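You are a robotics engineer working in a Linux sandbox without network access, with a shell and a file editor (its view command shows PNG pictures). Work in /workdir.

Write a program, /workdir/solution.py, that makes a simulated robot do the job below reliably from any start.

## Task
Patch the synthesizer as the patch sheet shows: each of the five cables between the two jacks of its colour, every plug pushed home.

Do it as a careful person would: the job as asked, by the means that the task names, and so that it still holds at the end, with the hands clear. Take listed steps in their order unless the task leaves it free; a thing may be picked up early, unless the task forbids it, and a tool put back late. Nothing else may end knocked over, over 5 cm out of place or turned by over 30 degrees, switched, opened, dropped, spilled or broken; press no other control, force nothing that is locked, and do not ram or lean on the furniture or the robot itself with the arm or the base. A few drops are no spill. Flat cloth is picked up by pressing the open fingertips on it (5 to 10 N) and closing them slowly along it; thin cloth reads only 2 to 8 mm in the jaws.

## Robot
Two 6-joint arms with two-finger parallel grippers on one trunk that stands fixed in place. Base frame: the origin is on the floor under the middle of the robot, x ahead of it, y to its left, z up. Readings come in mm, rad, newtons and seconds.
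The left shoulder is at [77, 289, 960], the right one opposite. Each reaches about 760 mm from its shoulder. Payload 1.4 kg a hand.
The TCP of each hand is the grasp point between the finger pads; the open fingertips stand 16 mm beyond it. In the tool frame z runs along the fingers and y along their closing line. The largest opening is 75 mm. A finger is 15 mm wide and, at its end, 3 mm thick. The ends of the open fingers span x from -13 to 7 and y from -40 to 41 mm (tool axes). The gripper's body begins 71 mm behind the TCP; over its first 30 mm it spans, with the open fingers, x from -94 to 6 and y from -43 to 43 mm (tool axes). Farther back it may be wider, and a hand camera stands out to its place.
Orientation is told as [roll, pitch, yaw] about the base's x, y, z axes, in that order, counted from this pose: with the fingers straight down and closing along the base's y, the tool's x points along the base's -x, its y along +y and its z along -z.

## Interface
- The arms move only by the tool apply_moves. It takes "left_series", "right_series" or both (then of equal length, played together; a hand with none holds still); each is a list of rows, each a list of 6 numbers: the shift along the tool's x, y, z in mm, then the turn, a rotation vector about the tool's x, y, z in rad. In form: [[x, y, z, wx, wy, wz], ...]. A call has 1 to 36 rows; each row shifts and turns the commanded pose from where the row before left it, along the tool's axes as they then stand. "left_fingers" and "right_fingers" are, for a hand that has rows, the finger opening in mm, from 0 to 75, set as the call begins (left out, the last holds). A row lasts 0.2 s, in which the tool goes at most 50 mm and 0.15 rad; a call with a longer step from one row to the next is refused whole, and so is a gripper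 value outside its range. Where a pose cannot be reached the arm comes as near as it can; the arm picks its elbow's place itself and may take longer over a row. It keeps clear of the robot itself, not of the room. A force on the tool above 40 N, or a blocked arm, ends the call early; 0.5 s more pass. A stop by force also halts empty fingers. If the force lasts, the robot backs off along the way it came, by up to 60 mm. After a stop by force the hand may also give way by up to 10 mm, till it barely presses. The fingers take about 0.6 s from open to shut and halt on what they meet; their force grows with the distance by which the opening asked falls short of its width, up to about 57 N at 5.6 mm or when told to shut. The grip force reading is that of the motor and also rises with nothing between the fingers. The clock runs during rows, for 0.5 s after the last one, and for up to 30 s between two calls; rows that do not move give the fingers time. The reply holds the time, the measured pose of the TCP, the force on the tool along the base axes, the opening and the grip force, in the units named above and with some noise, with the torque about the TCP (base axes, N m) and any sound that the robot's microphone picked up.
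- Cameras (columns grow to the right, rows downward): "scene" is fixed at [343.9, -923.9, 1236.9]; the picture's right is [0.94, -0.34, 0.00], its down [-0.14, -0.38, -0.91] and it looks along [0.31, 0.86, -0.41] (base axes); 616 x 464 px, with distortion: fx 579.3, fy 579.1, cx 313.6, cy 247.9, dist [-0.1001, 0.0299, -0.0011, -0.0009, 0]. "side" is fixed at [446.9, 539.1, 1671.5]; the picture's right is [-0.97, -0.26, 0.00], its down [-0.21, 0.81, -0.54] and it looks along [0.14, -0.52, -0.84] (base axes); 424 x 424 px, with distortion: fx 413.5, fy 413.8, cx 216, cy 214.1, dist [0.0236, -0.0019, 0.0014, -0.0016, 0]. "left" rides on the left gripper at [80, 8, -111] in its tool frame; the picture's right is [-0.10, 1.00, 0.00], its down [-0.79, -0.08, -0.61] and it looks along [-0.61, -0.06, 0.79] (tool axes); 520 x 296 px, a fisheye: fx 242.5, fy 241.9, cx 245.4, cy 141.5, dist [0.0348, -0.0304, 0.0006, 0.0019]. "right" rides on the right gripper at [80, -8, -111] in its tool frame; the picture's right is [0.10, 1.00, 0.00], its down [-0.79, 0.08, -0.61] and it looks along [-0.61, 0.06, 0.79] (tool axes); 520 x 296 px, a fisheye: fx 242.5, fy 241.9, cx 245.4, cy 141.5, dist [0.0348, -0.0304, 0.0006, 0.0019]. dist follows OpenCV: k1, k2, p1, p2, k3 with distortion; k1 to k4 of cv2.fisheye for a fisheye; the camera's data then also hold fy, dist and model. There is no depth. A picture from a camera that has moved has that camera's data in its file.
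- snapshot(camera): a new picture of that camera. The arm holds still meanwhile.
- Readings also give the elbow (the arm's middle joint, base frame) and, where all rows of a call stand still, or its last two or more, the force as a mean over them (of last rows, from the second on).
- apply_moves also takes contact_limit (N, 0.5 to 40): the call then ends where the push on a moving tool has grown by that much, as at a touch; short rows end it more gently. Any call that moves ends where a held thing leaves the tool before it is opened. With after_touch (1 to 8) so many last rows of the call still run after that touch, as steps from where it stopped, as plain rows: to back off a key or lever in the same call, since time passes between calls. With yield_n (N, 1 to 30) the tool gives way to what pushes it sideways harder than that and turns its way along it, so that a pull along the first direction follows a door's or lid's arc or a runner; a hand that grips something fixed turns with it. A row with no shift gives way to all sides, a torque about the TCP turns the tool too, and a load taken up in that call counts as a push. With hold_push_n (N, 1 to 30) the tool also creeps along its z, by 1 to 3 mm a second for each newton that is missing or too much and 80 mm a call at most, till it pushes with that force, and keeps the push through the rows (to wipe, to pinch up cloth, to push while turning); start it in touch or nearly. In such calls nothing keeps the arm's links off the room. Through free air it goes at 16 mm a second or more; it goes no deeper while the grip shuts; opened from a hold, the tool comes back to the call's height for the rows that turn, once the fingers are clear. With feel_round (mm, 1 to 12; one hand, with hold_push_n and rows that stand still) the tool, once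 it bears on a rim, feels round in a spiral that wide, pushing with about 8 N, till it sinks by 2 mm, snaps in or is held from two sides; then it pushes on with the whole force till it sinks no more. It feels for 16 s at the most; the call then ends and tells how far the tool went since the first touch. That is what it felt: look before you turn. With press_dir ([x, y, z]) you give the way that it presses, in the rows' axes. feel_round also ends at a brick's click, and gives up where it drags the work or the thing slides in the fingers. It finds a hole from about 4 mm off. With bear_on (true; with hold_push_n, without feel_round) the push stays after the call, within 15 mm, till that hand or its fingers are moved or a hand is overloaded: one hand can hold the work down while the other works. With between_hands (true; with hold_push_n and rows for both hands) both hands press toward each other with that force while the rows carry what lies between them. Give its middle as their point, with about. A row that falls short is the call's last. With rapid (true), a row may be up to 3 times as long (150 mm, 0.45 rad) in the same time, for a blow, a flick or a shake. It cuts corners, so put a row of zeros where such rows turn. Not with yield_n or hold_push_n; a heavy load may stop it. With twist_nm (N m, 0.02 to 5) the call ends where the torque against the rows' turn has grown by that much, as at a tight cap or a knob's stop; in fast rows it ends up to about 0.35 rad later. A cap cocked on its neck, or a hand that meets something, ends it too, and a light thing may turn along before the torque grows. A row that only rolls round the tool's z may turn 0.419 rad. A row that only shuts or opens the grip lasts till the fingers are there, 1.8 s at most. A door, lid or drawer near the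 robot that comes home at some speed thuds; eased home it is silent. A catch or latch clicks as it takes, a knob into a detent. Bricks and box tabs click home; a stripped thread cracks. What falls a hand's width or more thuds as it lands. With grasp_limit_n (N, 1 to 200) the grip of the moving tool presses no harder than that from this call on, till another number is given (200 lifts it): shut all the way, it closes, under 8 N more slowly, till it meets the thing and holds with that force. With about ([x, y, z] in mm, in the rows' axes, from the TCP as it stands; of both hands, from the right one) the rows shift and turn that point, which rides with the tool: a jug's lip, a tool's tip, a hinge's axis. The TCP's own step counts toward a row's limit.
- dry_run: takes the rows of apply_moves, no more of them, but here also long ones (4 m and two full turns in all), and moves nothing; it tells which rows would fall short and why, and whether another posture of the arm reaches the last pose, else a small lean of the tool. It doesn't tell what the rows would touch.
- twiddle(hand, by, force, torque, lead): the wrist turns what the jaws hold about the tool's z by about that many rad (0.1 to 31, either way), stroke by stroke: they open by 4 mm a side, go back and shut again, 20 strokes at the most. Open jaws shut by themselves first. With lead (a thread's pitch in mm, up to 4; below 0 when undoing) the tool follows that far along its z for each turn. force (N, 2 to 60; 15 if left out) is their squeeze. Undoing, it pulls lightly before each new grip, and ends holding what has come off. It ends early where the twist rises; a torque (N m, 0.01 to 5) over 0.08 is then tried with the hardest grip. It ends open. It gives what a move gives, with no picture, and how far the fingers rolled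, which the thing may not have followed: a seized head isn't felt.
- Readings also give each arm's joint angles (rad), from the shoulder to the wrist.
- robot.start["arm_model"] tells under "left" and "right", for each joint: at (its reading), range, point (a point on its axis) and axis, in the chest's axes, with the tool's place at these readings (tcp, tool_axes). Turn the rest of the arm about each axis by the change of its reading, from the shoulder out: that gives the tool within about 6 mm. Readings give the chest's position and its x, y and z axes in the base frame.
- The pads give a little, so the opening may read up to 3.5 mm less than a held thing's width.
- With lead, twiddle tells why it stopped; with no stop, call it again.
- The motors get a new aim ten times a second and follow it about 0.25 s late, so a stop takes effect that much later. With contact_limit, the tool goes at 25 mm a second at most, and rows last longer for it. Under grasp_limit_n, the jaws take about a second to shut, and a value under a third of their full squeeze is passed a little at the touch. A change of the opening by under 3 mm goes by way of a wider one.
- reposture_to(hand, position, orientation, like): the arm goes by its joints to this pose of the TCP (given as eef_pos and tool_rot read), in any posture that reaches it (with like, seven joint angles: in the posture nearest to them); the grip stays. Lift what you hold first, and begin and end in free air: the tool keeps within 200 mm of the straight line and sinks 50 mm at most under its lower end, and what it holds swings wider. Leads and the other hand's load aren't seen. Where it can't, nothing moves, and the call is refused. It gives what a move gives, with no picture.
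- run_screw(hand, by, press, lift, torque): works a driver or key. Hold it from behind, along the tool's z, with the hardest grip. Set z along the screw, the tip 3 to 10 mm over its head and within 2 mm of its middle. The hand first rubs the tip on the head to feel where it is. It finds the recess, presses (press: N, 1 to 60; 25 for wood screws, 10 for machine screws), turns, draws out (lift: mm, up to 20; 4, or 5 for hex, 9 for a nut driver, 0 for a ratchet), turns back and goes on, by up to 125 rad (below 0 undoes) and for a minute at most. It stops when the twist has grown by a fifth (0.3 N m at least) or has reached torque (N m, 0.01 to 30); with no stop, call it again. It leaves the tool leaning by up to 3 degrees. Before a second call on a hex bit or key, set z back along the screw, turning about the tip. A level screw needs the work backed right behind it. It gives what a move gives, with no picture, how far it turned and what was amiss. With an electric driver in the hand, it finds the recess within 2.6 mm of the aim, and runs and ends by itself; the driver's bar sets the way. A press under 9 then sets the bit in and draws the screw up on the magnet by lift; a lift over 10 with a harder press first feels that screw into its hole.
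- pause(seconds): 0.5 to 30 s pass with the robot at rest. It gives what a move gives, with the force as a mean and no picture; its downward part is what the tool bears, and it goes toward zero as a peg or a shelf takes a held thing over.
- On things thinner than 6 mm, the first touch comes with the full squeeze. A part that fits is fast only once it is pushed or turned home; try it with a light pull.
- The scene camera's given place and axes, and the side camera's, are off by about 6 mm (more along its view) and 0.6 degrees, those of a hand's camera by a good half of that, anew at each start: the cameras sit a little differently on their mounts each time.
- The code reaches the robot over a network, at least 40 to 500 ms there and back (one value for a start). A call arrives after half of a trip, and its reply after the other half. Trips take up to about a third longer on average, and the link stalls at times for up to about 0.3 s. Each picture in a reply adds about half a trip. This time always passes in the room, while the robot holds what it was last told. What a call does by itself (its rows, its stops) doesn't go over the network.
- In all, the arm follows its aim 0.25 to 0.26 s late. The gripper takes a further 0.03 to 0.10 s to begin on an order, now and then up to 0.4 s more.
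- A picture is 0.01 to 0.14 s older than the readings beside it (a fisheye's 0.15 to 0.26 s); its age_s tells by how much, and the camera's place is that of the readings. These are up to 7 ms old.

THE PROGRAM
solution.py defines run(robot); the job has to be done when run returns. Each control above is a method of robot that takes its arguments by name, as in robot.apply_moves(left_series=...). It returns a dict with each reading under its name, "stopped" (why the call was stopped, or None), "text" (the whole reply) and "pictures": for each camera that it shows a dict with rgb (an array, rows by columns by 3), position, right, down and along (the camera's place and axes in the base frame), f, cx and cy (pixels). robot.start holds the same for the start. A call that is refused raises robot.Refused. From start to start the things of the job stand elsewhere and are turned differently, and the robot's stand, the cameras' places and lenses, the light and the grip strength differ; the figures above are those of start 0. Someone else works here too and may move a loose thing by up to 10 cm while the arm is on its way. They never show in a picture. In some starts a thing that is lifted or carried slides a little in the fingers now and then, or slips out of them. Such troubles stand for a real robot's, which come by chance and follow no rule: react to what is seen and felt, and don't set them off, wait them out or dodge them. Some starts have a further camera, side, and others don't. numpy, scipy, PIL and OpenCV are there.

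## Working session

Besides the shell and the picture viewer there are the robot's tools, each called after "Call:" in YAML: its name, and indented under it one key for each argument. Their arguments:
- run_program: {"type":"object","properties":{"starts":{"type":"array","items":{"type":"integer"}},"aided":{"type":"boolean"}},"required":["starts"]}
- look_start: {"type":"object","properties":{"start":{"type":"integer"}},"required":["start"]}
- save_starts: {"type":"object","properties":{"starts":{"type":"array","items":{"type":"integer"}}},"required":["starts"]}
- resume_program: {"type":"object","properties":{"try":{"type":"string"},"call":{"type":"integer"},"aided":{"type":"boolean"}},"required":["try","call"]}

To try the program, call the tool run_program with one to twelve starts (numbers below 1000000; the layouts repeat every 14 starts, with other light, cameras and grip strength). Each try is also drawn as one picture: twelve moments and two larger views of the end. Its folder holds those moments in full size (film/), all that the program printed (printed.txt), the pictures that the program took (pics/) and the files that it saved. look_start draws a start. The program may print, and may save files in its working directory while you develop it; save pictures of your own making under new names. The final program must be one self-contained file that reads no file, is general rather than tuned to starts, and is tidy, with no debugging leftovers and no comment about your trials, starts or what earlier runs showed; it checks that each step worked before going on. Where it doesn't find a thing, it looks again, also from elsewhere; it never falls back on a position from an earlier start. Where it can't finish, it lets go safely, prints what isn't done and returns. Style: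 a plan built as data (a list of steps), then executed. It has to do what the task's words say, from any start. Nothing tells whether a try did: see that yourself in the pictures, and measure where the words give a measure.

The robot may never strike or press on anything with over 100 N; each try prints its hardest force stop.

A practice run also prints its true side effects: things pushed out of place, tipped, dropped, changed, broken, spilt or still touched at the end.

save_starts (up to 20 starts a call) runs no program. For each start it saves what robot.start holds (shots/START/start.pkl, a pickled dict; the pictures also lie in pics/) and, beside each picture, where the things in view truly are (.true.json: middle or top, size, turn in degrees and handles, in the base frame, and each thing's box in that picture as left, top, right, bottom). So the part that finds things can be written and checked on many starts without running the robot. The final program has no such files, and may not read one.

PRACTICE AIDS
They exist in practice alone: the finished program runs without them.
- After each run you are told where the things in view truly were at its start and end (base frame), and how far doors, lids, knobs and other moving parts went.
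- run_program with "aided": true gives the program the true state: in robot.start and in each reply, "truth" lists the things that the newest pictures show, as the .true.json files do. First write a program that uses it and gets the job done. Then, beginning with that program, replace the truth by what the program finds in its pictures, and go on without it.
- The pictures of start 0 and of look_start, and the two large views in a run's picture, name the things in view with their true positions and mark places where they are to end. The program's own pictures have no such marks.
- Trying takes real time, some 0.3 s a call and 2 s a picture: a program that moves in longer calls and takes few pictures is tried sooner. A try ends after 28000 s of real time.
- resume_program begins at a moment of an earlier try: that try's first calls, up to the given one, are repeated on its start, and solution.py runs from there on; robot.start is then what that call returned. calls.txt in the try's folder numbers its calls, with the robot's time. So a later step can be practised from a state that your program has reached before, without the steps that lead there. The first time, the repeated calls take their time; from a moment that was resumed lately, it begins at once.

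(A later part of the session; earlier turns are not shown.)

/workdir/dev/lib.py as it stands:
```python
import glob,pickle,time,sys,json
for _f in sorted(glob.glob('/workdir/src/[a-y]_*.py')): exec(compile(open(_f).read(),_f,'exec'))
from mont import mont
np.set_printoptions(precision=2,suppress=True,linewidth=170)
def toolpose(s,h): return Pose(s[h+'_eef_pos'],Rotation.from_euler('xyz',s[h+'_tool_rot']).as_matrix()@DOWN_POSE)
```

```bash
cd /workdir; cat dev/build.py dev/devhooks.py dev/offline.py dev/show.py; ls runs | tail -20; ls runs/013_start12 runs/013_start12/film
```

```text
import glob,sys,re
src=''.join(open(f).read() for f in sorted(glob.glob('/workdir/src/[a-z]_*.py')))
if sys.argv[1]=='final':
    src=''.join(l for l in src.splitlines(True) if not l.rstrip().endswith('# DEV'))
else:
    src+=open('/workdir/dev/devhooks.py').read()+open('/workdir/dev/truth.py').read()
    if sys.argv[1].endswith('.py'): src+=open(sys.argv[1]).read()
    elif sys.argv[1]=='dev' and len(sys.argv)>2:
        src+=f'\n_STOP[0]={sys.argv[2]}\n'
    elif sys.argv[1]=='resume':
        path=glob.glob(f'/workdir/runs/{sys.argv[2]}*/ck_{sys.argv[3]}.pkl')[0];n=int(sys.argv[4]) if len(sys.argv)>4 else 99
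        src+=f'\ndef run(robot):\n    b,plan,i=restore(robot,{path!r})\n    _STOP[0]=i+{n}\n    try: carry_out(b,plan,i)\n    except Done: pass\n    b.free_hands()\n'
    src+='\n_run=run\ndef run(robot):\n    t0=time.process_time()\n    try: _run(Spy(robot))\n    except Done: pass\n    except Exception:\n        import traceback;log(traceback.format_exc());raise\n    finally: log("cpu",time.process_time()-t0)\n'
compile(src,'solution','exec')
open('/workdir/solution.py','w').write(src)
import pickle, time, os
np.set_printoptions(precision=1, suppress=True, linewidth=200)
_LOGF = open('log.txt', 'a')
def log(*a):
    print(*a, file=_LOGF, flush=True)
_N = [0]
_TRUTH = {}
def dump(view, bench):
    _N[0] += 1
    os.makedirs('v', exist_ok=True)
    d = dict(name=view.name, rgb=view.rgb, f=view.f, c=view.c, k=view.k, fisheye=view.fisheye, pose=(view.pose.p, view.pose.R), given=(view.given.p, view.given.R), clear=np.packbits(view.clear),
             panel=bench.panel and (bench.panel.p, bench.panel.R), seated=dict(bench.seated), truth=_TRUTH.get('last'),
             arms={h: dict(q=a.q, reading=(a.reading.p, a.reading.R), errors=a.errors, opening=a.opening, pose=(a.pose.p, a.pose.R), camera=(a.camera.p, a.camera.R)) for h, a in bench.arms.items()})
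    pickle.dump(d, open(f'v/{_N[0]:03d}.pkl', 'wb'))
    if bench.face.learnt and not bench.seated: pickle.dump(bench.face.__dict__, open('v/face.pkl', 'wb'))
    log(f'[pic {_N[0]} {view.name}]')
class Spy:
    def __init__(s, robot): s.r = robot; s.start = robot.start; s.Refused = robot.Refused; s.n = 0
    def __getattr__(s, k):
        f = getattr(s.r, k)
        def g(**kw):
            r = f(**kw); s.n += 1
            if k == 'snapshot': _TRUTH['last'] = r.get('truth')
            extra = [l for l in r.get('text', '').split('\n') if not any(l.startswith(x) for x in ('t:', 'left_', 'right_', 'chest', 'taken', 'left joints', 'right joints'))]
            if extra: log('   TEXT', extra)
            return r
        return g
from show import *
import lib
lib.log=print
def runpath(r): return sorted(glob.glob('/workdir/runs/'+r+'*'))[-1]
def bench(run,n,cls=None):
    cls=cls or Planner
    b=cls.__new__(cls);d=load(run,n).d;b.panel=Pose(*d['panel']);b.seated=d['seated'];b.face=Face()
    b.face.__dict__.update(pickle.load(open(run+'/v/face.pkl','rb')));return b
def posed(b,run,n):
    v=load(run,n);g=b.panel.inv()@v.pose
    if not v.fisheye: g=b.face.search(v,g,40,rad(np.arange(-4,5,2)),(.97,1,1.03))[1]
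    f=b.face.register(v,g,(3,.02) if v.fisheye else (10,.01))
    if f: v.pose=b.panel@f[0];v.registered=True;v.doubt=1.
    return v
def tplugs(v,colour,P=(526,-5,794)):
    return [(np.array(t['centre'])-P,t['yaw'],t['tilt']) for t in v.d['truth'] or [] if t['name']==colour+' patch plug']
def draw(v,plugs,n='',crop=None,scale=1):
    im=cv2.resize((255*(v.rgb[...,::-1]/255.)**.75).astype(np.uint8),None,fx=scale,fy=scale,interpolation=cv2.INTER_CUBIC)
    uv=(np.stack(np.meshgrid(np.arange(im.shape[1]),np.arange(im.shape[0])),-1)+.5)/scale-.5
    for p in plugs:
        c=v.project(p.middle);m=norm(uv-c)<45*v.f[0]/norm(p.middle-v.pose.p)*1.2
        if not m.any(): continue
        o=np.zeros(m.shape,np.uint8);o[m]=outside_plug(v.pose.p,v.rays(uv[m]),p.middle[None],p.back[None],SECTIONS+((0,PIN,PIN_RADIUS),))[0]<0
        im[(cv2.dilate(o,np.ones((3,3)))>o)]=(255,255,0)
    if crop is not None:
        c=(v.project(crop[0])*scale).astype(int);h=crop[1];im=np.pad(im,((h,h),(h,h),(0,0)));c=np.clip(c,0,np.array(im.shape[1::-1])-2*h);im=im[c[1]:c[1]+2*h,c[0]:c[0]+2*h]
    im=im[::-1,::-1].copy() if v.fisheye else im.copy()
    cv2.putText(im,f'{n}',(3,14),0,.5,(0,255,255));return im
from lib import *
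import os
def lastrun(st=None):
    return sorted(glob.glob('/workdir/runs/*'+(f'_start{st}' if st is not None else '')),key=os.path.getmtime)[-1]
def load(run,n):
    d=pickle.load(open(f'{run}/v/{n:03d}.pkl','rb'))
    v=View(d['name'],dict(rgb=d['rgb'],position=d['given'][0],right=d['given'][1][:,0],down=d['given'][1][:,1],along=d['given'][1][:,2],f=d['f'][0],fy=d['f'][1],cx=d['c'][0],cy=d['c'][1],dist=d['k'][:5],model='fisheye' if d['fisheye'] else 'radial'))
    v.pose=Pose(*d['pose']);v.clear=np.unpackbits(d['clear'])[:v.clear.size].reshape(v.clear.shape);v.d=d
    return v
def pic(v,n=''):
    im=v.rgb[...,::-1].copy()
    if v.fisheye: im=im[::-1,::-1].copy()
    cv2.putText(im,f'{n} {v.name}',(3,14),0,.5,(0,255,255));return im
if __name__=='__main__':
    run=sys.argv[1] if sys.argv[1].startswith('/') else (lastrun() if sys.argv[1]=='-' else sorted(glob.glob('/workdir/runs/'+sys.argv[1]+'*'))[-1])
    mont([pic(load(run,int(n)),n) for n in sys.argv[4:]],int(sys.argv[2]),float(sys.argv[3]))
006_start0
007_start0
008_start0
009_start0
010_start0
011_start2
012_start10
012_start101
012_start12
012_start2
012_start203
012_start8
013_start0
013_start10
013_start101
013_start11
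013_start12
013_start2
013_start203
013_start8
runs/013_start12:
calls.txt
ck_105.pkl
ck_150.pkl
ck_41.pkl
film
film.png
log.txt
pics
printed.txt
solution.py
v

runs/013_start12/film:
00_0s.png
01_20s.png
02_44s.png
03_76s.png
04_100s.png
05_125s.png
06_142s.png
07_162s.png
08_210s.png
09_224s.png
10_269s.png
11_319s.png
```

```bash
cd /workdir; grep -v "^  left t=\|^  right t=\|^look\|^    " runs/013_start12/log.txt | cut -c1-200 | head -120; grep -n -B3 -A3 "TROUBLE" runs/013_start12/log.txt | cut -c1-220
```

```text
[pic 1 scene]
search scene 12
[pic 2 left]
[pic 3 left]
[pic 4 left]
[pic 5 left]
[pic 6 left]
[pic 7 right]
[pic 8 right]
[pic 9 right]
[pic 10 right]
[pic 11 right]
rms 0.6702197069801452
errors left [ 0.2 -0.1  0.  -2.5 -0.   1. ] [ 5.4 -1.3 -0.9] [-0.1 -0.1  0.1 -0.   0.2  0.4] [ 0.2  0.1 -0.5] [-10.3  -0.6   1.1]
errors right [-0.1 -0.  -0.   3.1  1.2 -2.3] [-5.1 -3.5  5.5] [ 0.2 -0.1  0.1  0.  -0.   0. ] [-0.1 -0.1  0.6] [12.9 -1.8 -2.1]
panel [466.1 -93.8 798.3] 44.957259745584054 TRUE [466.6 -94.4 795.5]
[pic 12 left]
[pic 13 left]
[pic 14 left]
[pic 15 right]
[pic 16 right]
[pic 17 right]
LYING red ['[-48.8 312.3 -44.8] head 0 rise -2 ev 2.1', '[-49.6 354.9 -44.4] head 2 rise -4 ev 1.1'] TRUE ['[-51.2 357.8 -45.5] head 0 rise 0', '[-51.2 314.  -45.5] head 0 rise 0']
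LYING yellow ['[-49.4 261.6 -45.7] head 1 rise -2 ev 1.6', '[-48.6 217.8 -45.2] head 0 rise -2 ev 1.4'] TRUE ['[-50.4 262.3 -45.5] head 0 rise 0', '[-50.4 218.5 -45.5] head 0 rise 0']
LYING green ['[ -49.6 -217.5  -45.5] head 0 rise -1 ev 1.8', '[ -49.6 -261.2  -45.5] head 0 rise -2 ev 1.7'] TRUE ['[ -51.2 -217.8  -45.5] head 0 rise 0', '[ -51.2 -261.6  -45.5] head 0 rise 0']
LYING blue ['[ -49.7 -355.1  -45.2] head 2 rise 1 ev 0.9', '[ -49.4 -311.7  -44.7] head 1 rise 1 ev 0.7'] TRUE ['[ -51.2 -312.5  -45.5] head 0 rise 0', '[ -51.2 -356.4  -45.5] head 0 rise 0']
LYING purple ['[208.6 -76.  -46.7] head 88 rise -4 ev 3.4', '[164.4 -76.4 -46.4] head 89 rise -3 ev 2.7'] TRUE ['[164.6 -77.2 -45.5] head 90 rise 0', '[209.2 -77.9 -45.5] head 90 rise 0']
[pic 18 scene]
[pic 19 side]
sheet scene (np.float32(0.6787126), {'red': [('OUT', 1), ('IN', 2)], 'yellow': [('OUT', 0), ('IN', 0)], 'green': [('OUT', 4), ('IN', 3)], 'blue': [('OUT', 3), ('IN', 4)], 'purple': [('OUT', 2), ('IN',
CHECKPOINT 41 0
========= a yellow plug into OUT jack 1
[pic 20 left]
[pic 21 left]
LYING yellow ['[-49.5 261.3 -45.9] head 1 rise -2 ev 1.5', '[-49.1 217.7 -45.6] head -0 rise -3 ev 1.4'] TRUE ['[-50.4 262.3 -45.5] head 0 rise 0', '[-50.4 218.5 -45.5] head 0 rise 0']
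grasp left lean 65 roll 0 skew 0 bite 5.4 direct True cost 2.5 room 17.4 open 28.0
grasp left lean 65 roll 0 skew 12 bite 5.5 direct True cost 3.4 room 11.4 open 28.0
[pic 22 left]
refit by [-0.9 -0.2  0.2] turn 1 evidence 0.83 [1. 1. 0. 1.]
set down off by [ 0.7  2.4 -2.3  0.7 -0.1 -0.2]
[pic 23 left]
   INHAND tip [36.2  0.6 25. ] model [28.3  0.  24.9] lean 65.9 ERR [-4.3 -5.7  3.3]
mouth turn -7.499999999999999 1.7958543365759871
   TEXT ['right hand out of reach, approached as far as the arm can: row 14 (row 14: the arm would meet the other arm; short by 15.0 mm and 0.07 rad)']
TROUBLE the right arm was stopped: out of reach
stage cost 7.4 at [-15.  250.  -45.5] heading 0
[pic 24 scene]
[pic 25 scene]
[pic 26 scene]
set down off by [ 0.8  0.5 -2.3  0.2 -0.5 -0.3]
[pic 27 scene]
========= a yellow plug into OUT jack 1
[pic 28 left]
[pic 29 left]
[pic 30 right]
LYING yellow ['[-14.  247.4 -43.9] head -18 rise 6 ev 1.9'] TRUE ['[ 92.4 302.1 -45.5] head 6 rise 0', '[-15.2 249.  -44.3] head -17 rise 7']
grasp right lean 70 roll 5 skew 12 bite 6.0 direct True cost 2.3 room 17.3 open 28.0
[pic 31 right]
refit by [-4.1  2.3  1. ] turn -0 evidence 0.94 [1. 1. 0. 1.]
set down off by [ 0.1  0.5  2.2  0.2  0.  -0.1]
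[pic 32 right]
   INHAND tip [31.9  0.6 24. ] model [29.3  0.  22.1] lean 73.7 ERR [-2.7 -1.3 -1.4]
mouth turn 0.0 0.9040473228161947
[pic 33 left]
   terms [ 99. 112.  73.  77.]
hold [31.5 -0.7 20.7] was [29.3  0.  22.1] lean 75.8 side 0.5 [np.True_] from [ 15.1 286.9 117.8]
   INHAND tip [29.7  1.2 21.5] model [31.5 -0.7 20.7] lean 74.4 ERR [-0.3  2.3  1.4]
   TEXT ['left hand out of reach, approached as far as the arm can: row 7 (row 7: the arm would meet the other arm; short by 8.0 mm and 0.052 rad)']
TROUBLE the left arm was stopped: out of reach
stage cost 7.5 at [-35.  250.  -45.5] heading 0
[pic 34 scene]
[pic 35 scene]
[pic 36 scene]
set down off by [-1.1 -0.3  2.9 -0.3  0.5 -0.1]
[pic 37 scene]
CHECKPOINT 105 1
========= a yellow plug into IN jack 1
[pic 38 left]
[pic 39 left]
[pic 40 right]
LYING yellow ['[-35.9 245.5 -42.9] head -27 rise 16 ev 2.0', '[ 19.8 319.4 -45.2] head 1 rise -1 ev 1.8'] TRUE ['[ 18.1 321.1 -45.5] head 2 rise 0', '[-36.6 247.4 -42.9] head -24 rise 17']
grasp right lean 70 roll -15 skew 0 bite 6.0 direct True cost 1.5 room 18.8 open 28.0
grasp left lean 65 roll 0 skew 0 bite 6.0 direct True cost 2.1 room 19.8 open 28.0
[pic 41 right]
refit by [-2.6  0.4  0.1] turn 0 evidence 0.88 [1.  1.  0.  0.9]
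set down off by [ 0.6  1.2  2.7  0.2  0.4 -0.2]
[pic 42 right]
   INHAND tip [28.7 -0.3 24.4] model [29.3  0.  22.1] lean 71.0 ERR [ 0.7 -0.7 -2.1]
mouth turn 0.0 0.9092492729101339
[pic 43 left]
   terms [90. 85. 59. 33.]
hold [28.7  0.2 20.3] was [29.3  0.  22.1] lean 74.8 side -0.2 [np.True_] from [-38.1 269.6 116.2]
   INHAND tip [27.9 -0.3 20.9] model [28.7  0.2 20.3] lean 72.2 ERR [0.9 0.2 0.6]
[pic 44 left]
   terms [90. 86. 59. 32.] [100.  95.  65.  56.]
hold [28.9  0.2 20.2] was [28.7  0.2 20.3] lean 75.3 side -1.5 [np.True_, np.True_] from [ 90.2 207.3 118.2]
   INHAND tip [27.9 -0.3 20.9] model [28.9  0.2 20.2] lean 72.2 ERR [1.1 0.3 0.8]
mouth turn -29.999999999999996 2.0823297851616926
[pic 45 left]
   terms [100.  79.  62.  42.]
hold [29.4  0.1 22.4] was [28.9  0.2 20.2] lean 73.1 side -1.3 [np.True_] from [ 54.5 261.6 117. ]
   INHAND tip [28.8  1.5 19.6] model [29.4  0.1 22.4] lean 78.8 ERR [-2.9  0.7  1.2]
[pic 46 left]
   terms [100.  79.  62.  43.] [83. 57. 54. 42.]
hold [29.   0.6 22.4] was [29.4  0.1 22.4] lean 73.1 side -0.8 [np.True_, np.True_] from [-102.6  317.3  113.9]
   INHAND tip [28.8  1.5 19.6] model [29.   0.6 22.4] lean 78.8 ERR [-2.8  0.2  0.9]
[pic 47 left]
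   terms [100.  80.  62.  38.] [95. 55. 57. 39.]
hold [28.9  0.2 22.1] was [29.   0.6 22.4] lean 73.6 side -0.4 [np.True_, np.True_] from [-102.9  317.8  114. ]
   INHAND tip [28.5  1.  21.2] model [28.9  0.2 22.1] lean 73.6 ERR [-0.9  0.6  0.6]
enter tip [-1.8  0.4 -7.8] [-0.2 -0.4  3.5]
[pic 48 left]
   terms [77. 37. 50. 43.]
hold [27.1  0.5 22.4] was [28.9  0.2 22.1] lean 72.7 side -0.4 [np.True_] from [-102.8  317.7  113.8]
   INHAND tip [26.6  0.5 21.7] model [27.1  0.5 22.4] lean 74.0 ERR [-0.5 -0.1  0.7]
seen depth 6.182548756299866
push 5 tip [-2.7  1.1 -9.7] [1.6 1.1 4.6] 
push 8 tip [ -3.3   1.3 -12. ] [ 0.7 -0.2  6.7] 
push 11 tip [ -4.9   0.5 -17.1] [3.3 0.9 8.3] 
   TEXT ['heard: snap']
103-  left t=125.0 rows=6 at=[372.5 -15.8 850.9] err=[-0.5 -0.5  0.5] F=[0.3 1.3 1.6] w=10.4 {} None
104-   TEXT ['right hand out of reach, approached as far as the arm can: row 14 (row 14: the arm would meet the other arm; short by 15.0 mm and 0.07 rad)']
105-  right t=128.7 rows=17 at=[ 401.4 -167.2  909.5] err=[ -8.5 -38.4  10.6] F=[0.1 0.3 1.3] w=0.0 {} None
106:TROUBLE the right arm was stopped: out of reach
107-  right t=133.1 rows=15 at=[ 319.8 -459.8  987.4] err=[-0.2  0.2 -0.8] F=[-2.1  1.2 -0.5] w=0.0 {} None
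108-stage cost 7.4 at [-15.  250.  -45.5] heading 0
109-  left t=135.2 rows=3 at=[373.4 -15.7 851.2] err=[0.9 0.1 0.3] F=[-0.9  2.2  0.8] w=10.4 {} None
--
158-   INHAND tip [29.7  1.2 21.5] model [31.5 -0.7 20.7] lean 74.4 ERR [-0.3  2.3  1.4]
159-   TEXT ['left hand out of reach, approached as far as the arm can: row 7 (row 7: the arm would meet the other arm; short by 8.0 mm and 0.052 rad)']
160-  left t=200.5 rows=10 at=[313.2  53.9 897.6] err=[22.6  4.3 -2.1] F=[-0.9  1.5 -0.7] w=0.0 {} None
161:TROUBLE the left arm was stopped: out of reach
162-  left t=205.2 rows=17 at=[319.4 460.3 988.9] err=[-0.6  0.3  0.6] F=[-0.9 -0.4 -1.4] w=0.0 {} None
163-stage cost 7.5 at [-35.  250.  -45.5] heading 0
164-  right t=209.8 rows=10 at=[ 372.2  -18.6 1114.1] err=[-0.5 -0.4 -2.7] F=[ 0.3 -1.1 -1.2] w=10.4 {} None
```

```bash
cd /workdir; grep -l "dry_run" dev/*.py runs/*/solution.py | head; grep -h -i "dry" runs/*/calls.txt | head -5; grep -rh -i "fall short\|would be reached\|reachable" runs/*/printed.txt runs/*/log.txt 2>/dev/null | cut -c1-300 | head; ls dev
```

```text
base.py
build.py
cal.pkl
colours.py
crop.py
devhooks.py
exp1.py
exp2.py
exp3.py
exp4.py
exp5.py
exp6.py
face0.png
face2.png
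face5.png
kin.py
lib.py
m.png
m0.png
m1.png
m2.png
m3.png
m5.png
mock.py
mont.py
offline.py
poses.pkl
reg.py
show.py
sight011.pkl
sight012.pkl
src_v1
src_v2
t1.py
t10.py
t11.py
t12.py
t13.py
t14.py
t15.py
t16.py
t17.py
t18.py
t19.py
t2.py
t20.py
t21.py
t22.py
t23.py
t24.py
t25.py
t26.py
t27.py
t28.py
t29.py
t3.py
t30.py
t31.py
t4.py
t5.py
t6.py
t7.py
t8.py
t9.py
truth.py
```

```bash
cd /workdir; for r in 013_start11 013_start203; do echo == $r; grep -n -B14 -A3 "TROUBLE" runs/$r/log.txt | cut -c1-200; done
```

```text
== 013_start11
128-look left (17, array([ 0.6,  0.3,  0.1,  0. , -0.1,  0.2]))
129-   terms [16.  9. 19. 31.]
130-hold [30.4  0.7 14.7] was [32.5  0.6 14.8] lean 82.8 side 1.1 [np.False_] from [-173.9  124.9  123. ]
131-seen depth 8.357873581141803
132-  right t=143.1 rows=4 at=[ 511.2 -218.8  817.5] err=[ 7.1  3.1 15.2] F=[0.  0.5 4.6] w=10.5 {} None
133-push 5 tip [ -1.    0.8 -10.6] [0.  0.5 4.6] 
134-  right t=144.7 rows=4 at=[ 511.  -219.2  816. ] err=[11.9  4.4 25.3] F=[-3.7 -1.1 20. ] w=10.5 {} None
135-push 8 tip [ -1.3   0.4 -12.1] [-3.7 -1.1 20. ] 
136-  right t=146.3 rows=4 at=[ 510.5 -219.7  815. ] err=[16.6  5.8 34.9] F=[-1.2 -0.2 24.5] w=10.5 {} None
137-push 11 tip [ -2.   -0.2 -13.1] [-1.2 -0.2 24.5] 
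138-  right t=147.9 rows=4 at=[ 508.4 -220.1  810.2] err=[20.2  7.4 39.9] F=[-3.4 -0.6 29.8] w=10.5 {} None
139-push 14 tip [ -4.5  -0.9 -18. ] [-3.4 -0.6 29.8] 
140-   TEXT ['stops so far: 1, the hardest at 41 N', 'stopped in row 3 (right hand): the force on the tool passed its limit at 41 N (the readings are from after the stop); the commanded pose is now th
141-  right t=149.2 rows=4 at=[ 511.3 -219.5  818.9] err=[29.2 10.2 59.4] F=[-5.  -1.  16.8] w=10.5 {} stopped in row 3 (right hand): the force on the tool passed its limit at 41 N (the readings are f
142:TROUBLE the right arm was stopped: stopped in row 3 (right hand): the force on the tool passed its limit at 41 N (the readings are from after the stop); the commanded pose is now the measured one
143-   TEXT ['stops so far: 1, the hardest at 41 N']
144-  left t=153.7 rows=18 at=[323.8 459.8 983.2] err=[ 3.8 -0.1 -0.8] F=[-2.2 -0.3 -1. ] w=0.0 {} None
145-stage cost 8.4 at [ -55.  -250.   -45.5] heading -0
--
310-   TEXT ['stops so far: 1, the hardest at 41 N']
311-  left t=287.6 rows=19 at=[534.5 -86.3 895. ] err=[ 1.6 -0.3  1. ] F=[-3.2  1.2 -0.2] w=0.0 {} None
312-[pic 47 left]
313-look left (21, array([ 0.4,  0.5, -0.6, -0.1,  0.2, -0.1]))
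314-   terms [65. 32. 18. 26.]
315-hold [29.  -0.9 13.8] was [30.3  0.  16.1] lean 84.8 side 0.6 [np.True_] from [-46.9 194.7 124.2]
316-   INHAND tip [25.7 -1.4 14.9] model [29.  -0.9 13.8] lean 81.2 ERR [ 1.6 -0.9  3. ]
317-   TEXT ['stops so far: 1, the hardest at 41 N']
318-  left t=291.6 rows=8 at=[382.4   3.4 891.8] err=[ 0.3 -0.2 -2.1] F=[ 0.7  0.5 -0.4] w=0.0 {} None
319-[pic 48 left]
320-look left (24, array([ 0.6, -0.1,  0.5, -0. ,  0.1,  0.1]))
321-   terms [45. 23. 41. 29.] [46.  9. 60. 57.]
322-hold [26.6  1.  12.6] was [29.  -0.9 13.8] lean 86.9 side 0.7 [np.True_, np.True_] from [-255.   240.2  120.7]
323-   INHAND tip [25.7 -1.4 14.9] model [26.6  1.  12.6] lean 81.2 ERR [ 1.7 -2.9  0.4]
324:TROUBLE the plug sits too badly in the hand to reach its jack
325-   TEXT ['stops so far: 1, the hardest at 41 N']
326-  left t=296.7 rows=16 at=[323.  459.8 983.7] err=[ 3.  -0.2 -0.2] F=[-2.  -1.7 -1.2] w=0.0 {} None
327-stage cost 7.9 at [ -55.  -250.   -45.5] heading -0
== 013_start203
190-  left t=200.1 rows=20 at=[463.8  69.5 868.9] err=[-2.8 -0.3 -1.1] F=[ 0.4 -0.2  1. ] w=10.6 {} None
191-  left t=202.2 rows=7 at=[464.5  70.  844. ] err=[-2.1  0.2 -2. ] F=[-0.5  0.   0.2] w=10.6 {} None
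192-  right t=206.0 rows=15 at=[473.9 -50.5 897.8] err=[-2.1 -0.4  0.6] F=[-2.1 -0.4  1. ] w=0.0 {} None
193-[pic 34 right]
194-look right (33, array([ 0.9, -0.1, -0.5,  0.1, -0.1, -0.1]))
195-   terms [100.  71.  57.  40.]
196-hold [35.1  2.7 12.1] was [30.2  0.  16.9] lean 86.8 side -1.3 [np.True_] from [-182.2  -31.7  119.1]
197-   INHAND tip [33.1  5.1 12.7] model [35.1  2.7 12.1] lean 84.3 ERR [0.9 2.4 1.9]
198-  right t=210.1 rows=12 at=[562.6 -78.9 898.2] err=[ 0.4 -1.2  0.9] F=[-3.8 -1.5  0.2] w=0.0 {} None
199-[pic 35 right]
200-look right (29, array([ 0.3, -0.2,  0.5,  0.2,  0.2, -0. ]))
201-   terms [100.  72.  54.  41.] [100.  77.  60.  21.]
202-hold [35.6  3.1 10.7] was [35.1  2.7 12.1] lean 89.2 side -2.5 [np.True_, np.True_] from [   1.9 -149.   152.6]
203-   INHAND tip [33.1  5.1 12.7] model [35.6  3.1 10.7] lean 84.3 ERR [2.4 1.9 2.1]
204:TROUBLE the plug sits too badly in the hand to reach its jack
205-  right t=215.5 rows=18 at=[ 320.5 -459.1  985.2] err=[ 0.5  0.9 -2.1] F=[-1.3  0.9 -1. ] w=0.0 {} None
206-stage cost 5.8 at [-55.  350.  -45.5] heading -75
207-  left t=221.7 rows=22 at=[470.9 294.2 802. ] err=[-0.5 -1.   0.2] F=[-2.   0.5 -0.3] w=10.6 {} None
```

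```bash
cd /workdir; sed -n 60,143p runs/013_start11/log.txt | cut -c1-200 | grep -v "^look\|^\[pic"; echo; sed -n 290,316p runs/013_start11/log.txt | cut -c1-200| grep -v "^look\|^\[pic"
```

```text
    red at [-49.4 355.9 -44.8] heading -9 rise 10 evidence 1.29
LYING red ['[-49.4 312.9 -45.5] head -0 rise -1 ev 2.2', '[-49.4 355.9 -44.8] head -9 rise 10 ev 1.3'] TRUE ['[-51.  357.  -45.5] head -0 rise 0', '[-51.  313.  -45.5] head -0 rise 0']
    yellow at [-49.1 261.7 -46.4] heading -0 rise -1 evidence 2.09
    yellow at [-48.6 217.8 -46.3] heading 1 rise 1 evidence 1.49
LYING yellow ['[-49.1 261.7 -46.4] head 0 rise -1 ev 2.1', '[-48.6 217.8 -46.3] head 1 rise 1 ev 1.5'] TRUE ['[-51.  262.  -45.5] head -0 rise 0', '[-51.  218.  -45.5] head -0 rise 0']
    green at [ -50.  -261.6  -45.2] heading -0 rise -1 evidence 2.61
    green at [ -50.3 -218.2  -44.8] heading -1 rise -1 evidence 1.89
LYING green ['[ -50.  -261.6  -45.2] head -0 rise -1 ev 2.6', '[ -50.3 -218.2  -44.8] head -0 rise -1 ev 1.9'] TRUE ['[ -51.  -218.   -45.5] head -0 rise 0', '[ -51.  -262.   -45.5] head -0 rise 0']
    blue at [ -49.6 -312.3  -45. ] heading 0 rise -1 evidence 2.52
    blue at [ -49.8 -355.7  -45.3] heading 2 rise 2 evidence 1.39
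LYING blue ['[ -49.6 -312.3  -45. ] head 0 rise -1 ev 2.5', '[ -49.8 -355.7  -45.3] head 3 rise 2 ev 1.4'] TRUE ['[ -51.  -313.   -45.5] head -0 rise 0', '[ -51.  -357.   -45.5] head -0 rise 0']
    purple at [207.2 -76.5 -45.7] heading 90 rise -1 evidence 2.73
    purple at [163.3 -76.3 -45.4] heading 91 rise -0 evidence 3.04
    purple at [310.3 185.9 -42.1] heading 13 rise -29 evidence -1.39
LYING purple ['[163.3 -76.3 -45.4] head 92 rise -0 ev 3.0', '[207.2 -76.5 -45.7] head 91 rise -1 ev 2.7'] TRUE ['[165.  -78.  -45.5] head 90 rise 0', '[209.  -78.  -45.5] head 90 rise 0']
sheet scene (0.3, None)
sheet side (np.float32(0.5884725), {'red': [('OUT', 1), ('IN', 2)], 'yellow': [('OUT', 0), ('IN', 0)], 'green': [('OUT', 4), ('IN', 3)], 'blue': [('OUT', 3), ('IN', 4)], 'purple': [('OUT', 2), ('IN', 
CHECKPOINT 41 0
========= a green plug into OUT jack 5
  right t=99.2 rows=10 at=[ 501.6 -419.9  854.8] err=[0.2 0.4 0.9] F=[-3.4  0.8 -1. ] w=0.0 {} None
  right t=102.7 rows=8 at=[ 500.  -239.8  893.5] err=[-1.4  0.5 -0.4] F=[-0.1 -0.4 -0.2] w=0.0 {} None
    green at [ -50.  -261.4  -45.3] heading -0 rise -2 evidence 1.86
    green at [ -50.  -217.6  -45.4] heading 0 rise -2 evidence 1.89
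    green at [329.6 191.1 -15.4] heading 0 rise -22 evidence 0.93
LYING green ['[ -50.  -217.6  -45.4] head 0 rise -2 ev 1.9', '[ -50.  -261.4  -45.3] head -0 rise -2 ev 1.9'] TRUE ['[ -51.  -218.   -45.5] head -0 rise 0', '[ -51.  -262.   -45.5] head -0 rise 0']
grasp right lean 80 roll 0 skew -12 bite 5.9 direct True cost 4.2 room 8.3 open 28.0
grasp right lean 80 roll 0 skew 0 bite 5.9 direct True cost 2.8 room 37.9 open 28.0
  right t=107.0 rows=9 at=[ 479.  -369.7  800.6] err=[-0.7 -0.7  1.5] F=[-3.   1.   0.2] w=28.1 {'right_fingers': 28.0} None
refit by [-2.7 -0.1  0.9] turn 0 evidence 0.97 [1. 1. 0. 1.]
  right t=109.5 rows=6 at=[ 475.6 -369.   766.9] err=[-1.2 -0.  -1.2] F=[ 3.3 -0.4  0. ] w=28.1 {} None
  right t=111.5 rows=6 at=[ 478.2 -369.2  758.1] err=[-1.1  0.1  3. ] F=[-3.1  0.2  2.6] w=28.1 {} None
set down off by [ 2.6 -0.5 -2.  -0.1 -0.3 -0. ]
  right t=113.5 rows=5 at=[ 478.1 -369.6  758. ] err=[-1.2 -0.3  2.8] F=[ 3.4 -0.6  3.9] w=10.5 {'right_fingers': 0.0} None
  right t=115.2 rows=5 at=[ 480.9 -370.1  798. ] err=[-0.9 -0.1 -1.7] F=[ 2.6 -1.1  0.5] w=10.5 {} None
   INHAND tip [31.5 -0.3 14.2] model [30.3  0.  16.1] lean 82.0 ERR [-0.9 -0.1  2.1]
mouth turn -14.999999999999998 2.037957090660483
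  right t=120.4 rows=19 at=[ 511.1 -218.3  866.5] err=[-1.1  1.5 -0.1] F=[-0.9 -1.2  0.9] w=10.5 {} None
  right t=122.5 rows=7 at=[ 510.6 -218.5  841.9] err=[-1.7  1.4 -0.8] F=[-0.5 -1.2  1.3] w=10.5 {} None
  left t=127.2 rows=19 at=[551.1 -69.  896.7] err=[0.3 2.1 2.7] F=[ 0.7 -0.6  1.8] w=0.0 {} None
   terms [99. 60. 69. 73.]
hold [33.1 -0.1 15.4] was [30.3  0.  16.1] lean 82.5 side 0.3 [np.True_] from [-63.1 192.  127.3]
   INHAND tip [32.2 -0.9 14.8] model [33.1 -0.1 15.4] lean 83.3 ERR [-0.6 -0.7  1. ]
  left t=131.5 rows=10 at=[490.5 -42.2 892.8] err=[ 0.3 -1.3 -1.1] F=[ 2.  -0.5 -0.1] w=0.0 {} None
   terms [98. 62. 66. 73.] [100.  40.  47.  49.]
hold [33.2  0.3 15.1] was [33.1 -0.1 15.4] lean 82.2 side 0.9 [np.True_, np.True_] from [-173.9  124.5  122.3]
   INHAND tip [32.2 -0.9 14.8] model [33.2  0.3 15.1] lean 83.3 ERR [-0.4 -1.2  1. ]
  right t=135.1 rows=8 at=[ 511.6 -219.3  833.1] err=[-0.9  0.1 -0.9] F=[-0.9 -0.4  1.5] w=10.5 {} None
  right t=137.3 rows=7 at=[ 511.9 -219.5  833.3] err=[-1.3 -0.  -1.2] F=[-0.3  0.4  1. ] w=10.5 {} None
   terms [99. 57. 71. 73.] [47. 16. 17. 52.]
hold [32.5  0.6 14.8] was [33.2  0.3 15.1] lean 82.8 side 1.1 [np.True_, np.True_] from [-173.9  124.7  122.5]
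   INHAND tip [31.  -0.2 15.5] model [32.5  0.6 14.8] lean 82.8 ERR [ 0.5 -1.1  1.4]
  right t=140.7 rows=9 at=[ 511.9 -219.4  819.8] err=[2.6 1.6 6.7] F=[-1.5 -0.5  4.2] w=10.5 {} None
enter tip [-0.7  0.1 -8.4] [-1.5 -0.5  4.2]
   terms [16.  9. 19. 31.]
hold [30.4  0.7 14.7] was [32.5  0.6 14.8] lean 82.8 side 1.1 [np.False_] from [-173.9  124.9  123. ]
seen depth 8.357873581141803
  right t=143.1 rows=4 at=[ 511.2 -218.8  817.5] err=[ 7.1  3.1 15.2] F=[0.  0.5 4.6] w=10.5 {} None
push 5 tip [ -1.    0.8 -10.6] [0.  0.5 4.6] 
  right t=144.7 rows=4 at=[ 511.  -219.2  816. ] err=[11.9  4.4 25.3] F=[-3.7 -1.1 20. ] w=10.5 {} None
push 8 tip [ -1.3   0.4 -12.1] [-3.7 -1.1 20. ] 
  right t=146.3 rows=4 at=[ 510.5 -219.7  815. ] err=[16.6  5.8 34.9] F=[-1.2 -0.2 24.5] w=10.5 {} None
push 11 tip [ -2.   -0.2 -13.1] [-1.2 -0.2 24.5] 
  right t=147.9 rows=4 at=[ 508.4 -220.1  810.2] err=[20.2  7.4 39.9] F=[-3.4 -0.6 29.8] w=10.5 {} None
push 14 tip [ -4.5  -0.9 -18. ] [-3.4 -0.6 29.8] 
   TEXT ['stops so far: 1, the hardest at 41 N', 'stopped in row 3 (right hand): the force on the tool passed its limit at 41 N (the readings are from after the stop); the commanded pose is now the me
  right t=149.2 rows=4 at=[ 511.3 -219.5  818.9] err=[29.2 10.2 59.4] F=[-5.  -1.  16.8] w=10.5 {} stopped in row 3 (right hand): the force on the tool passed its limit at 41 N (the readings are from 
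TROUBLE the right arm was stopped: stopped in row 3 (right hand): the force on the tool passed its limit at 41 N (the readings are from after the stop); the commanded pose is now the measured one
   TEXT ['stops so far: 1, the hardest at 41 N']

   TEXT ['stops so far: 1, the hardest at 41 N']
  right t=266.7 rows=17 at=[ 539.7 -424.5  792.1] err=[-3.7 -0.2 -8. ] F=[-2.3  1.7 -0.4] w=28.1 {'right_fingers': 28.0} None
refit by [-1.2 -3.8  0.9] turn -5 evidence 0.93 [1. 1. 0. 1.]
   TEXT ['stops so far: 1, the hardest at 41 N']
  right t=269.0 rows=6 at=[ 536.9 -434.3  762.5] err=[-4.3 -2.4 -7. ] F=[-2.2  0.   0.7] w=28.1 {} None
   TEXT ['stops so far: 1, the hardest at 41 N']
  right t=270.8 rows=5 at=[ 538.  -433.9  756.9] err=[-5.9 -3.1 -4.6] F=[-4.2  0.7  5. ] w=27.9 {} None
set down off by [-2.8 -1.5 -4.5 -1.2  2.7  0.3]
   TEXT ['stops so far: 1, the hardest at 41 N']
  right t=272.8 rows=5 at=[ 540.2 -435.1  756.8] err=[-3.6 -4.3 -4.7] F=[-2.4  0.8  6. ] w=10.9 {'right_fingers': 0.0} None
   TEXT ['stops so far: 1, the hardest at 41 N']
  right t=274.6 rows=5 at=[ 537.7 -433.   788.5] err=[ -4.3  -2.8 -12.9] F=[ 0.8  0.1 -0.8] w=10.9 {} None
   INHAND tip [26.7 -0.7 12.8] model [30.3  0.  16.1] lean 84.3 ERR [2.5 3.2 3. ]
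mouth turn -14.999999999999998 2.1754817760890663
   TEXT ['stops so far: 1, the hardest at 41 N']
  right t=280.9 rows=25 at=[ 464.7 -172.   854.9] err=[ -1.9  -0.5 -11.9] F=[0.2 1.  0.9] w=10.7 {} None
   TEXT ['stops so far: 1, the hardest at 41 N']
  right t=283.0 rows=7 at=[ 463.5 -172.8  830.8] err=[ -3.2  -1.3 -12. ] F=[-1.2  0.2  0.8] w=10.7 {} None
   TEXT ['stops so far: 1, the hardest at 41 N']
  left t=287.6 rows=19 at=[534.5 -86.3 895. ] err=[ 1.6 -0.3  1. ] F=[-3.2  1.2 -0.2] w=0.0 {} None
   terms [65. 32. 18. 26.]
hold [29.  -0.9 13.8] was [30.3  0.  16.1] lean 84.8 side 0.6 [np.True_] from [-46.9 194.7 124.2]
   INHAND tip [25.7 -1.4 14.9] model [29.  -0.9 13.8] lean 81.2 ERR [ 1.6 -0.9  3. ]
```

```bash
cd /workdir; sed -n 168,197p runs/013_start203/log.txt | cut -c1-200| grep -v "^look\|^\[pic"; cat dev/truth.py; cd dev; python3 show.py 013_start11 3 1 23 24 25 26 27 28
```

```text
  left t=182.4 rows=13 at=[442.4 181.7 855.9] err=[-2.9  0.3 -1.4] F=[ 2.1 -0.9 -0.5] w=0.0 {} None
    yellow at [-50.8 261.4 -46.3] heading -30 rise -0 evidence 1.51
    yellow at [242.   25.4 -38.3] heading -176 rise -75 evidence 0.41
    yellow at [ 63.4 -27.8 -44.8] heading 138 rise -38 evidence 0.41
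    yellow at [ 55.9 -11.1 -36.5] heading 135 rise -44 evidence 0.37
LYING yellow ['[-50.8 261.4 -46.3] head -30 rise -0 ev 1.5'] TRUE ['[-53.2 262.1 -45.5] head -28 rise 0', '[  0.  120.   12.5] head -7 rise 89']
grasp left lean 80 roll 0 skew 12 bite 5.2 direct True cost 4.4 room 10.6 open 28.0
  left t=187.0 rows=11 at=[486.7 205.5 803.2] err=[-0.  -1.   1.4] F=[-2.9  0.3  0.1] w=28.0 {'left_fingers': 28.0} None
refit by [-1.9  1.6 -0.4] turn 1 evidence 0.83 [1. 1. 0. 1.]
  left t=189.3 rows=6 at=[475.9 210.7 769.2] err=[-2.6  0.5 -1.1] F=[ 3.1 -0.5 -1.1] w=28.0 {} None
  left t=191.2 rows=6 at=[480.1 210.3 759. ] err=[-1.7  0.9  1.4] F=[-2.8  0.2  1.8] w=28.0 {} None
set down off by [ 2.5 -0.2 -3.3  0.3 -0.4  0.1]
  left t=193.1 rows=5 at=[479.4 208.9 758.9] err=[-2.4 -0.5  1.3] F=[-2.3 -0.8  1.4] w=10.6 {'left_fingers': 0.0} None
  left t=194.9 rows=5 at=[482.1 208.5 799.8] err=[-0.2 -0.5 -2.2] F=[ 1.7 -1.1 -0.3] w=10.6 {} None
   INHAND tip [33.9 -6.9  8.4] model [30.2  0.  16.9] lean 90.0 ERR [-4.5 -5.8  9. ]
mouth turn 0.0 1.8809885568890452
  left t=200.1 rows=20 at=[463.8  69.5 868.9] err=[-2.8 -0.3 -1.1] F=[ 0.4 -0.2  1. ] w=10.6 {} None
  left t=202.2 rows=7 at=[464.5  70.  844. ] err=[-2.1  0.2 -2. ] F=[-0.5  0.   0.2] w=10.6 {} None
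  right t=206.0 rows=15 at=[473.9 -50.5 897.8] err=[-2.1 -0.4  0.6] F=[-2.1 -0.4  1. ] w=0.0 {} None
   terms [100.  71.  57.  40.]
hold [35.1  2.7 12.1] was [30.2  0.  16.9] lean 86.8 side -1.3 [np.True_] from [-182.2  -31.7  119.1]
   INHAND tip [33.1  5.1 12.7] model [35.1  2.7 12.1] lean 84.3 ERR [0.9 2.4 1.9]

def truths(name):
    return [t for t in _TRUTH.get('last') or [] if t['name']==name]
def true_panel(b):
    t=truths('desk synthesizer')
    if t: _TRUTH['panel']=(np.array(t[0]['centre'])+[0,0,18.5],t[0]['yaw']+90)
    if 'panel' not in _TRUTH: return None
    return Pose(_TRUTH['panel'][0],rot([0,0,rad(_TRUTH['panel'][1])]))@Pose([-2,0,0])
def true_plugs_now(b,colour):
    P=true_panel(b)
    if P is None: return []
    F=b.panel@P.inv();out=[]
    for t in truths(colour+' patch plug'):
        a,k=rad(t['yaw']+90),rad(t['tilt']);back=F.R@(heading(a)*np.sin(k)+UP*np.cos(k))
        out.append((Plug(F@np.array(t['centre'],float)+2*back,back),t))
    return out
def show(b,p):
    return f"{b.panel.inv()@p.middle} head {np.degrees(azimuth(p.back@b.panel.R)):.0f} rise {np.degrees(np.arcsin(p.back[2])):.0f}"
def check_lying(b,colour,plugs):
    log('LYING',colour,[show(b,p)+f' ev {p.evidence:.1f}' for p in plugs],'TRUE',[show(b,p) for p,t in true_plugs_now(b,colour)])
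def check_hand(b,arm,colour,held,snap=True):
    if not _TRUTH.get('last'): return
    if snap: b.picture(arm.hand)
    for p,t in true_plugs_now(b,colour):
        if norm(p.middle-arm.pose.p)<35:
            a=p.back@arm.pose.R;log('   INHAND tip',arm.pose.inv()@p.tip,'model',held.p,'lean',round(np.degrees(np.arctan2(-a[0],-a[2])),1),'ERR',p.tip-arm.pose@held.p)
def check_seat(b,jack,colour):
    for p,t in true_plugs_now(b,colour):
        if norm(p.tip-b.panel@jack_place(jack))<20: log('   TRUE gap',t['centre'][2]-806,'tilt',t['tilt'])
def film(b,arm=None):
    if _TRUTH.get('last'):
        b.picture(b.fixed[0])
        if arm: b.picture(arm.hand)
class _P(pickle.Pickler):
    def persistent_id(s,o):
        if isinstance(o,Spy): return 'robot'
        if isinstance(o,type) and globals().get(o.__name__) is o and o.__name__ in ('Patcher','Arm','Pose','View','Face','Plug','Step','Grasp','Touch'): return o.__name__
class _U(pickle.Unpickler):
    def persistent_load(s,n): return s.robot if n=='robot' else globals()[n]
def checkpoint(b,plan,index):
    n=b.robot.n;log('CHECKPOINT',n,index)
    _P(open(f'ck_{n}.pkl','wb')).dump((b,[(s.text,s.action.__name__,s.arguments) for s in plan],index,dict(_TRUTH)))
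    if index>=_STOP[0]: raise Done()
class Done(Exception): pass
_STOP=[99]
def restore(robot,path):
    u=_U(open(path,'rb'));u.robot=robot;b,plan,index,t=u.load();_TRUTH.update(t)
    robot.n=int(path.split('_')[-1][:-4])
    return b,[Step(t,getattr(b,a),g) for t,a,g in plan],index
```

```bash
cd /workdir; grep "pic\|sheet" runs/013_start101/log.txt | tail -22; cd dev; python3 show.py 013_start101 2 1.3 18 14 15 16 2>&1 | tail -2
```

```text
[pic 6 left]
[pic 7 right]
[pic 8 right]
[pic 9 right]
[pic 10 right]
[pic 11 right]
[pic 12 left]
[pic 13 left]
[pic 14 right]
[pic 15 left]
[pic 16 right]
[pic 17 right]
[pic 18 scene]
[pic 19 side]
sheet scene (0.3, None)
sheet side (0.3, None)
sheet left (0.3, None)
sheet left (0.3, None)
sheet right (0.3, None)
sheet left (0.3, None)
sheet right (0.3, None)
sheet right (0.3, None)
```

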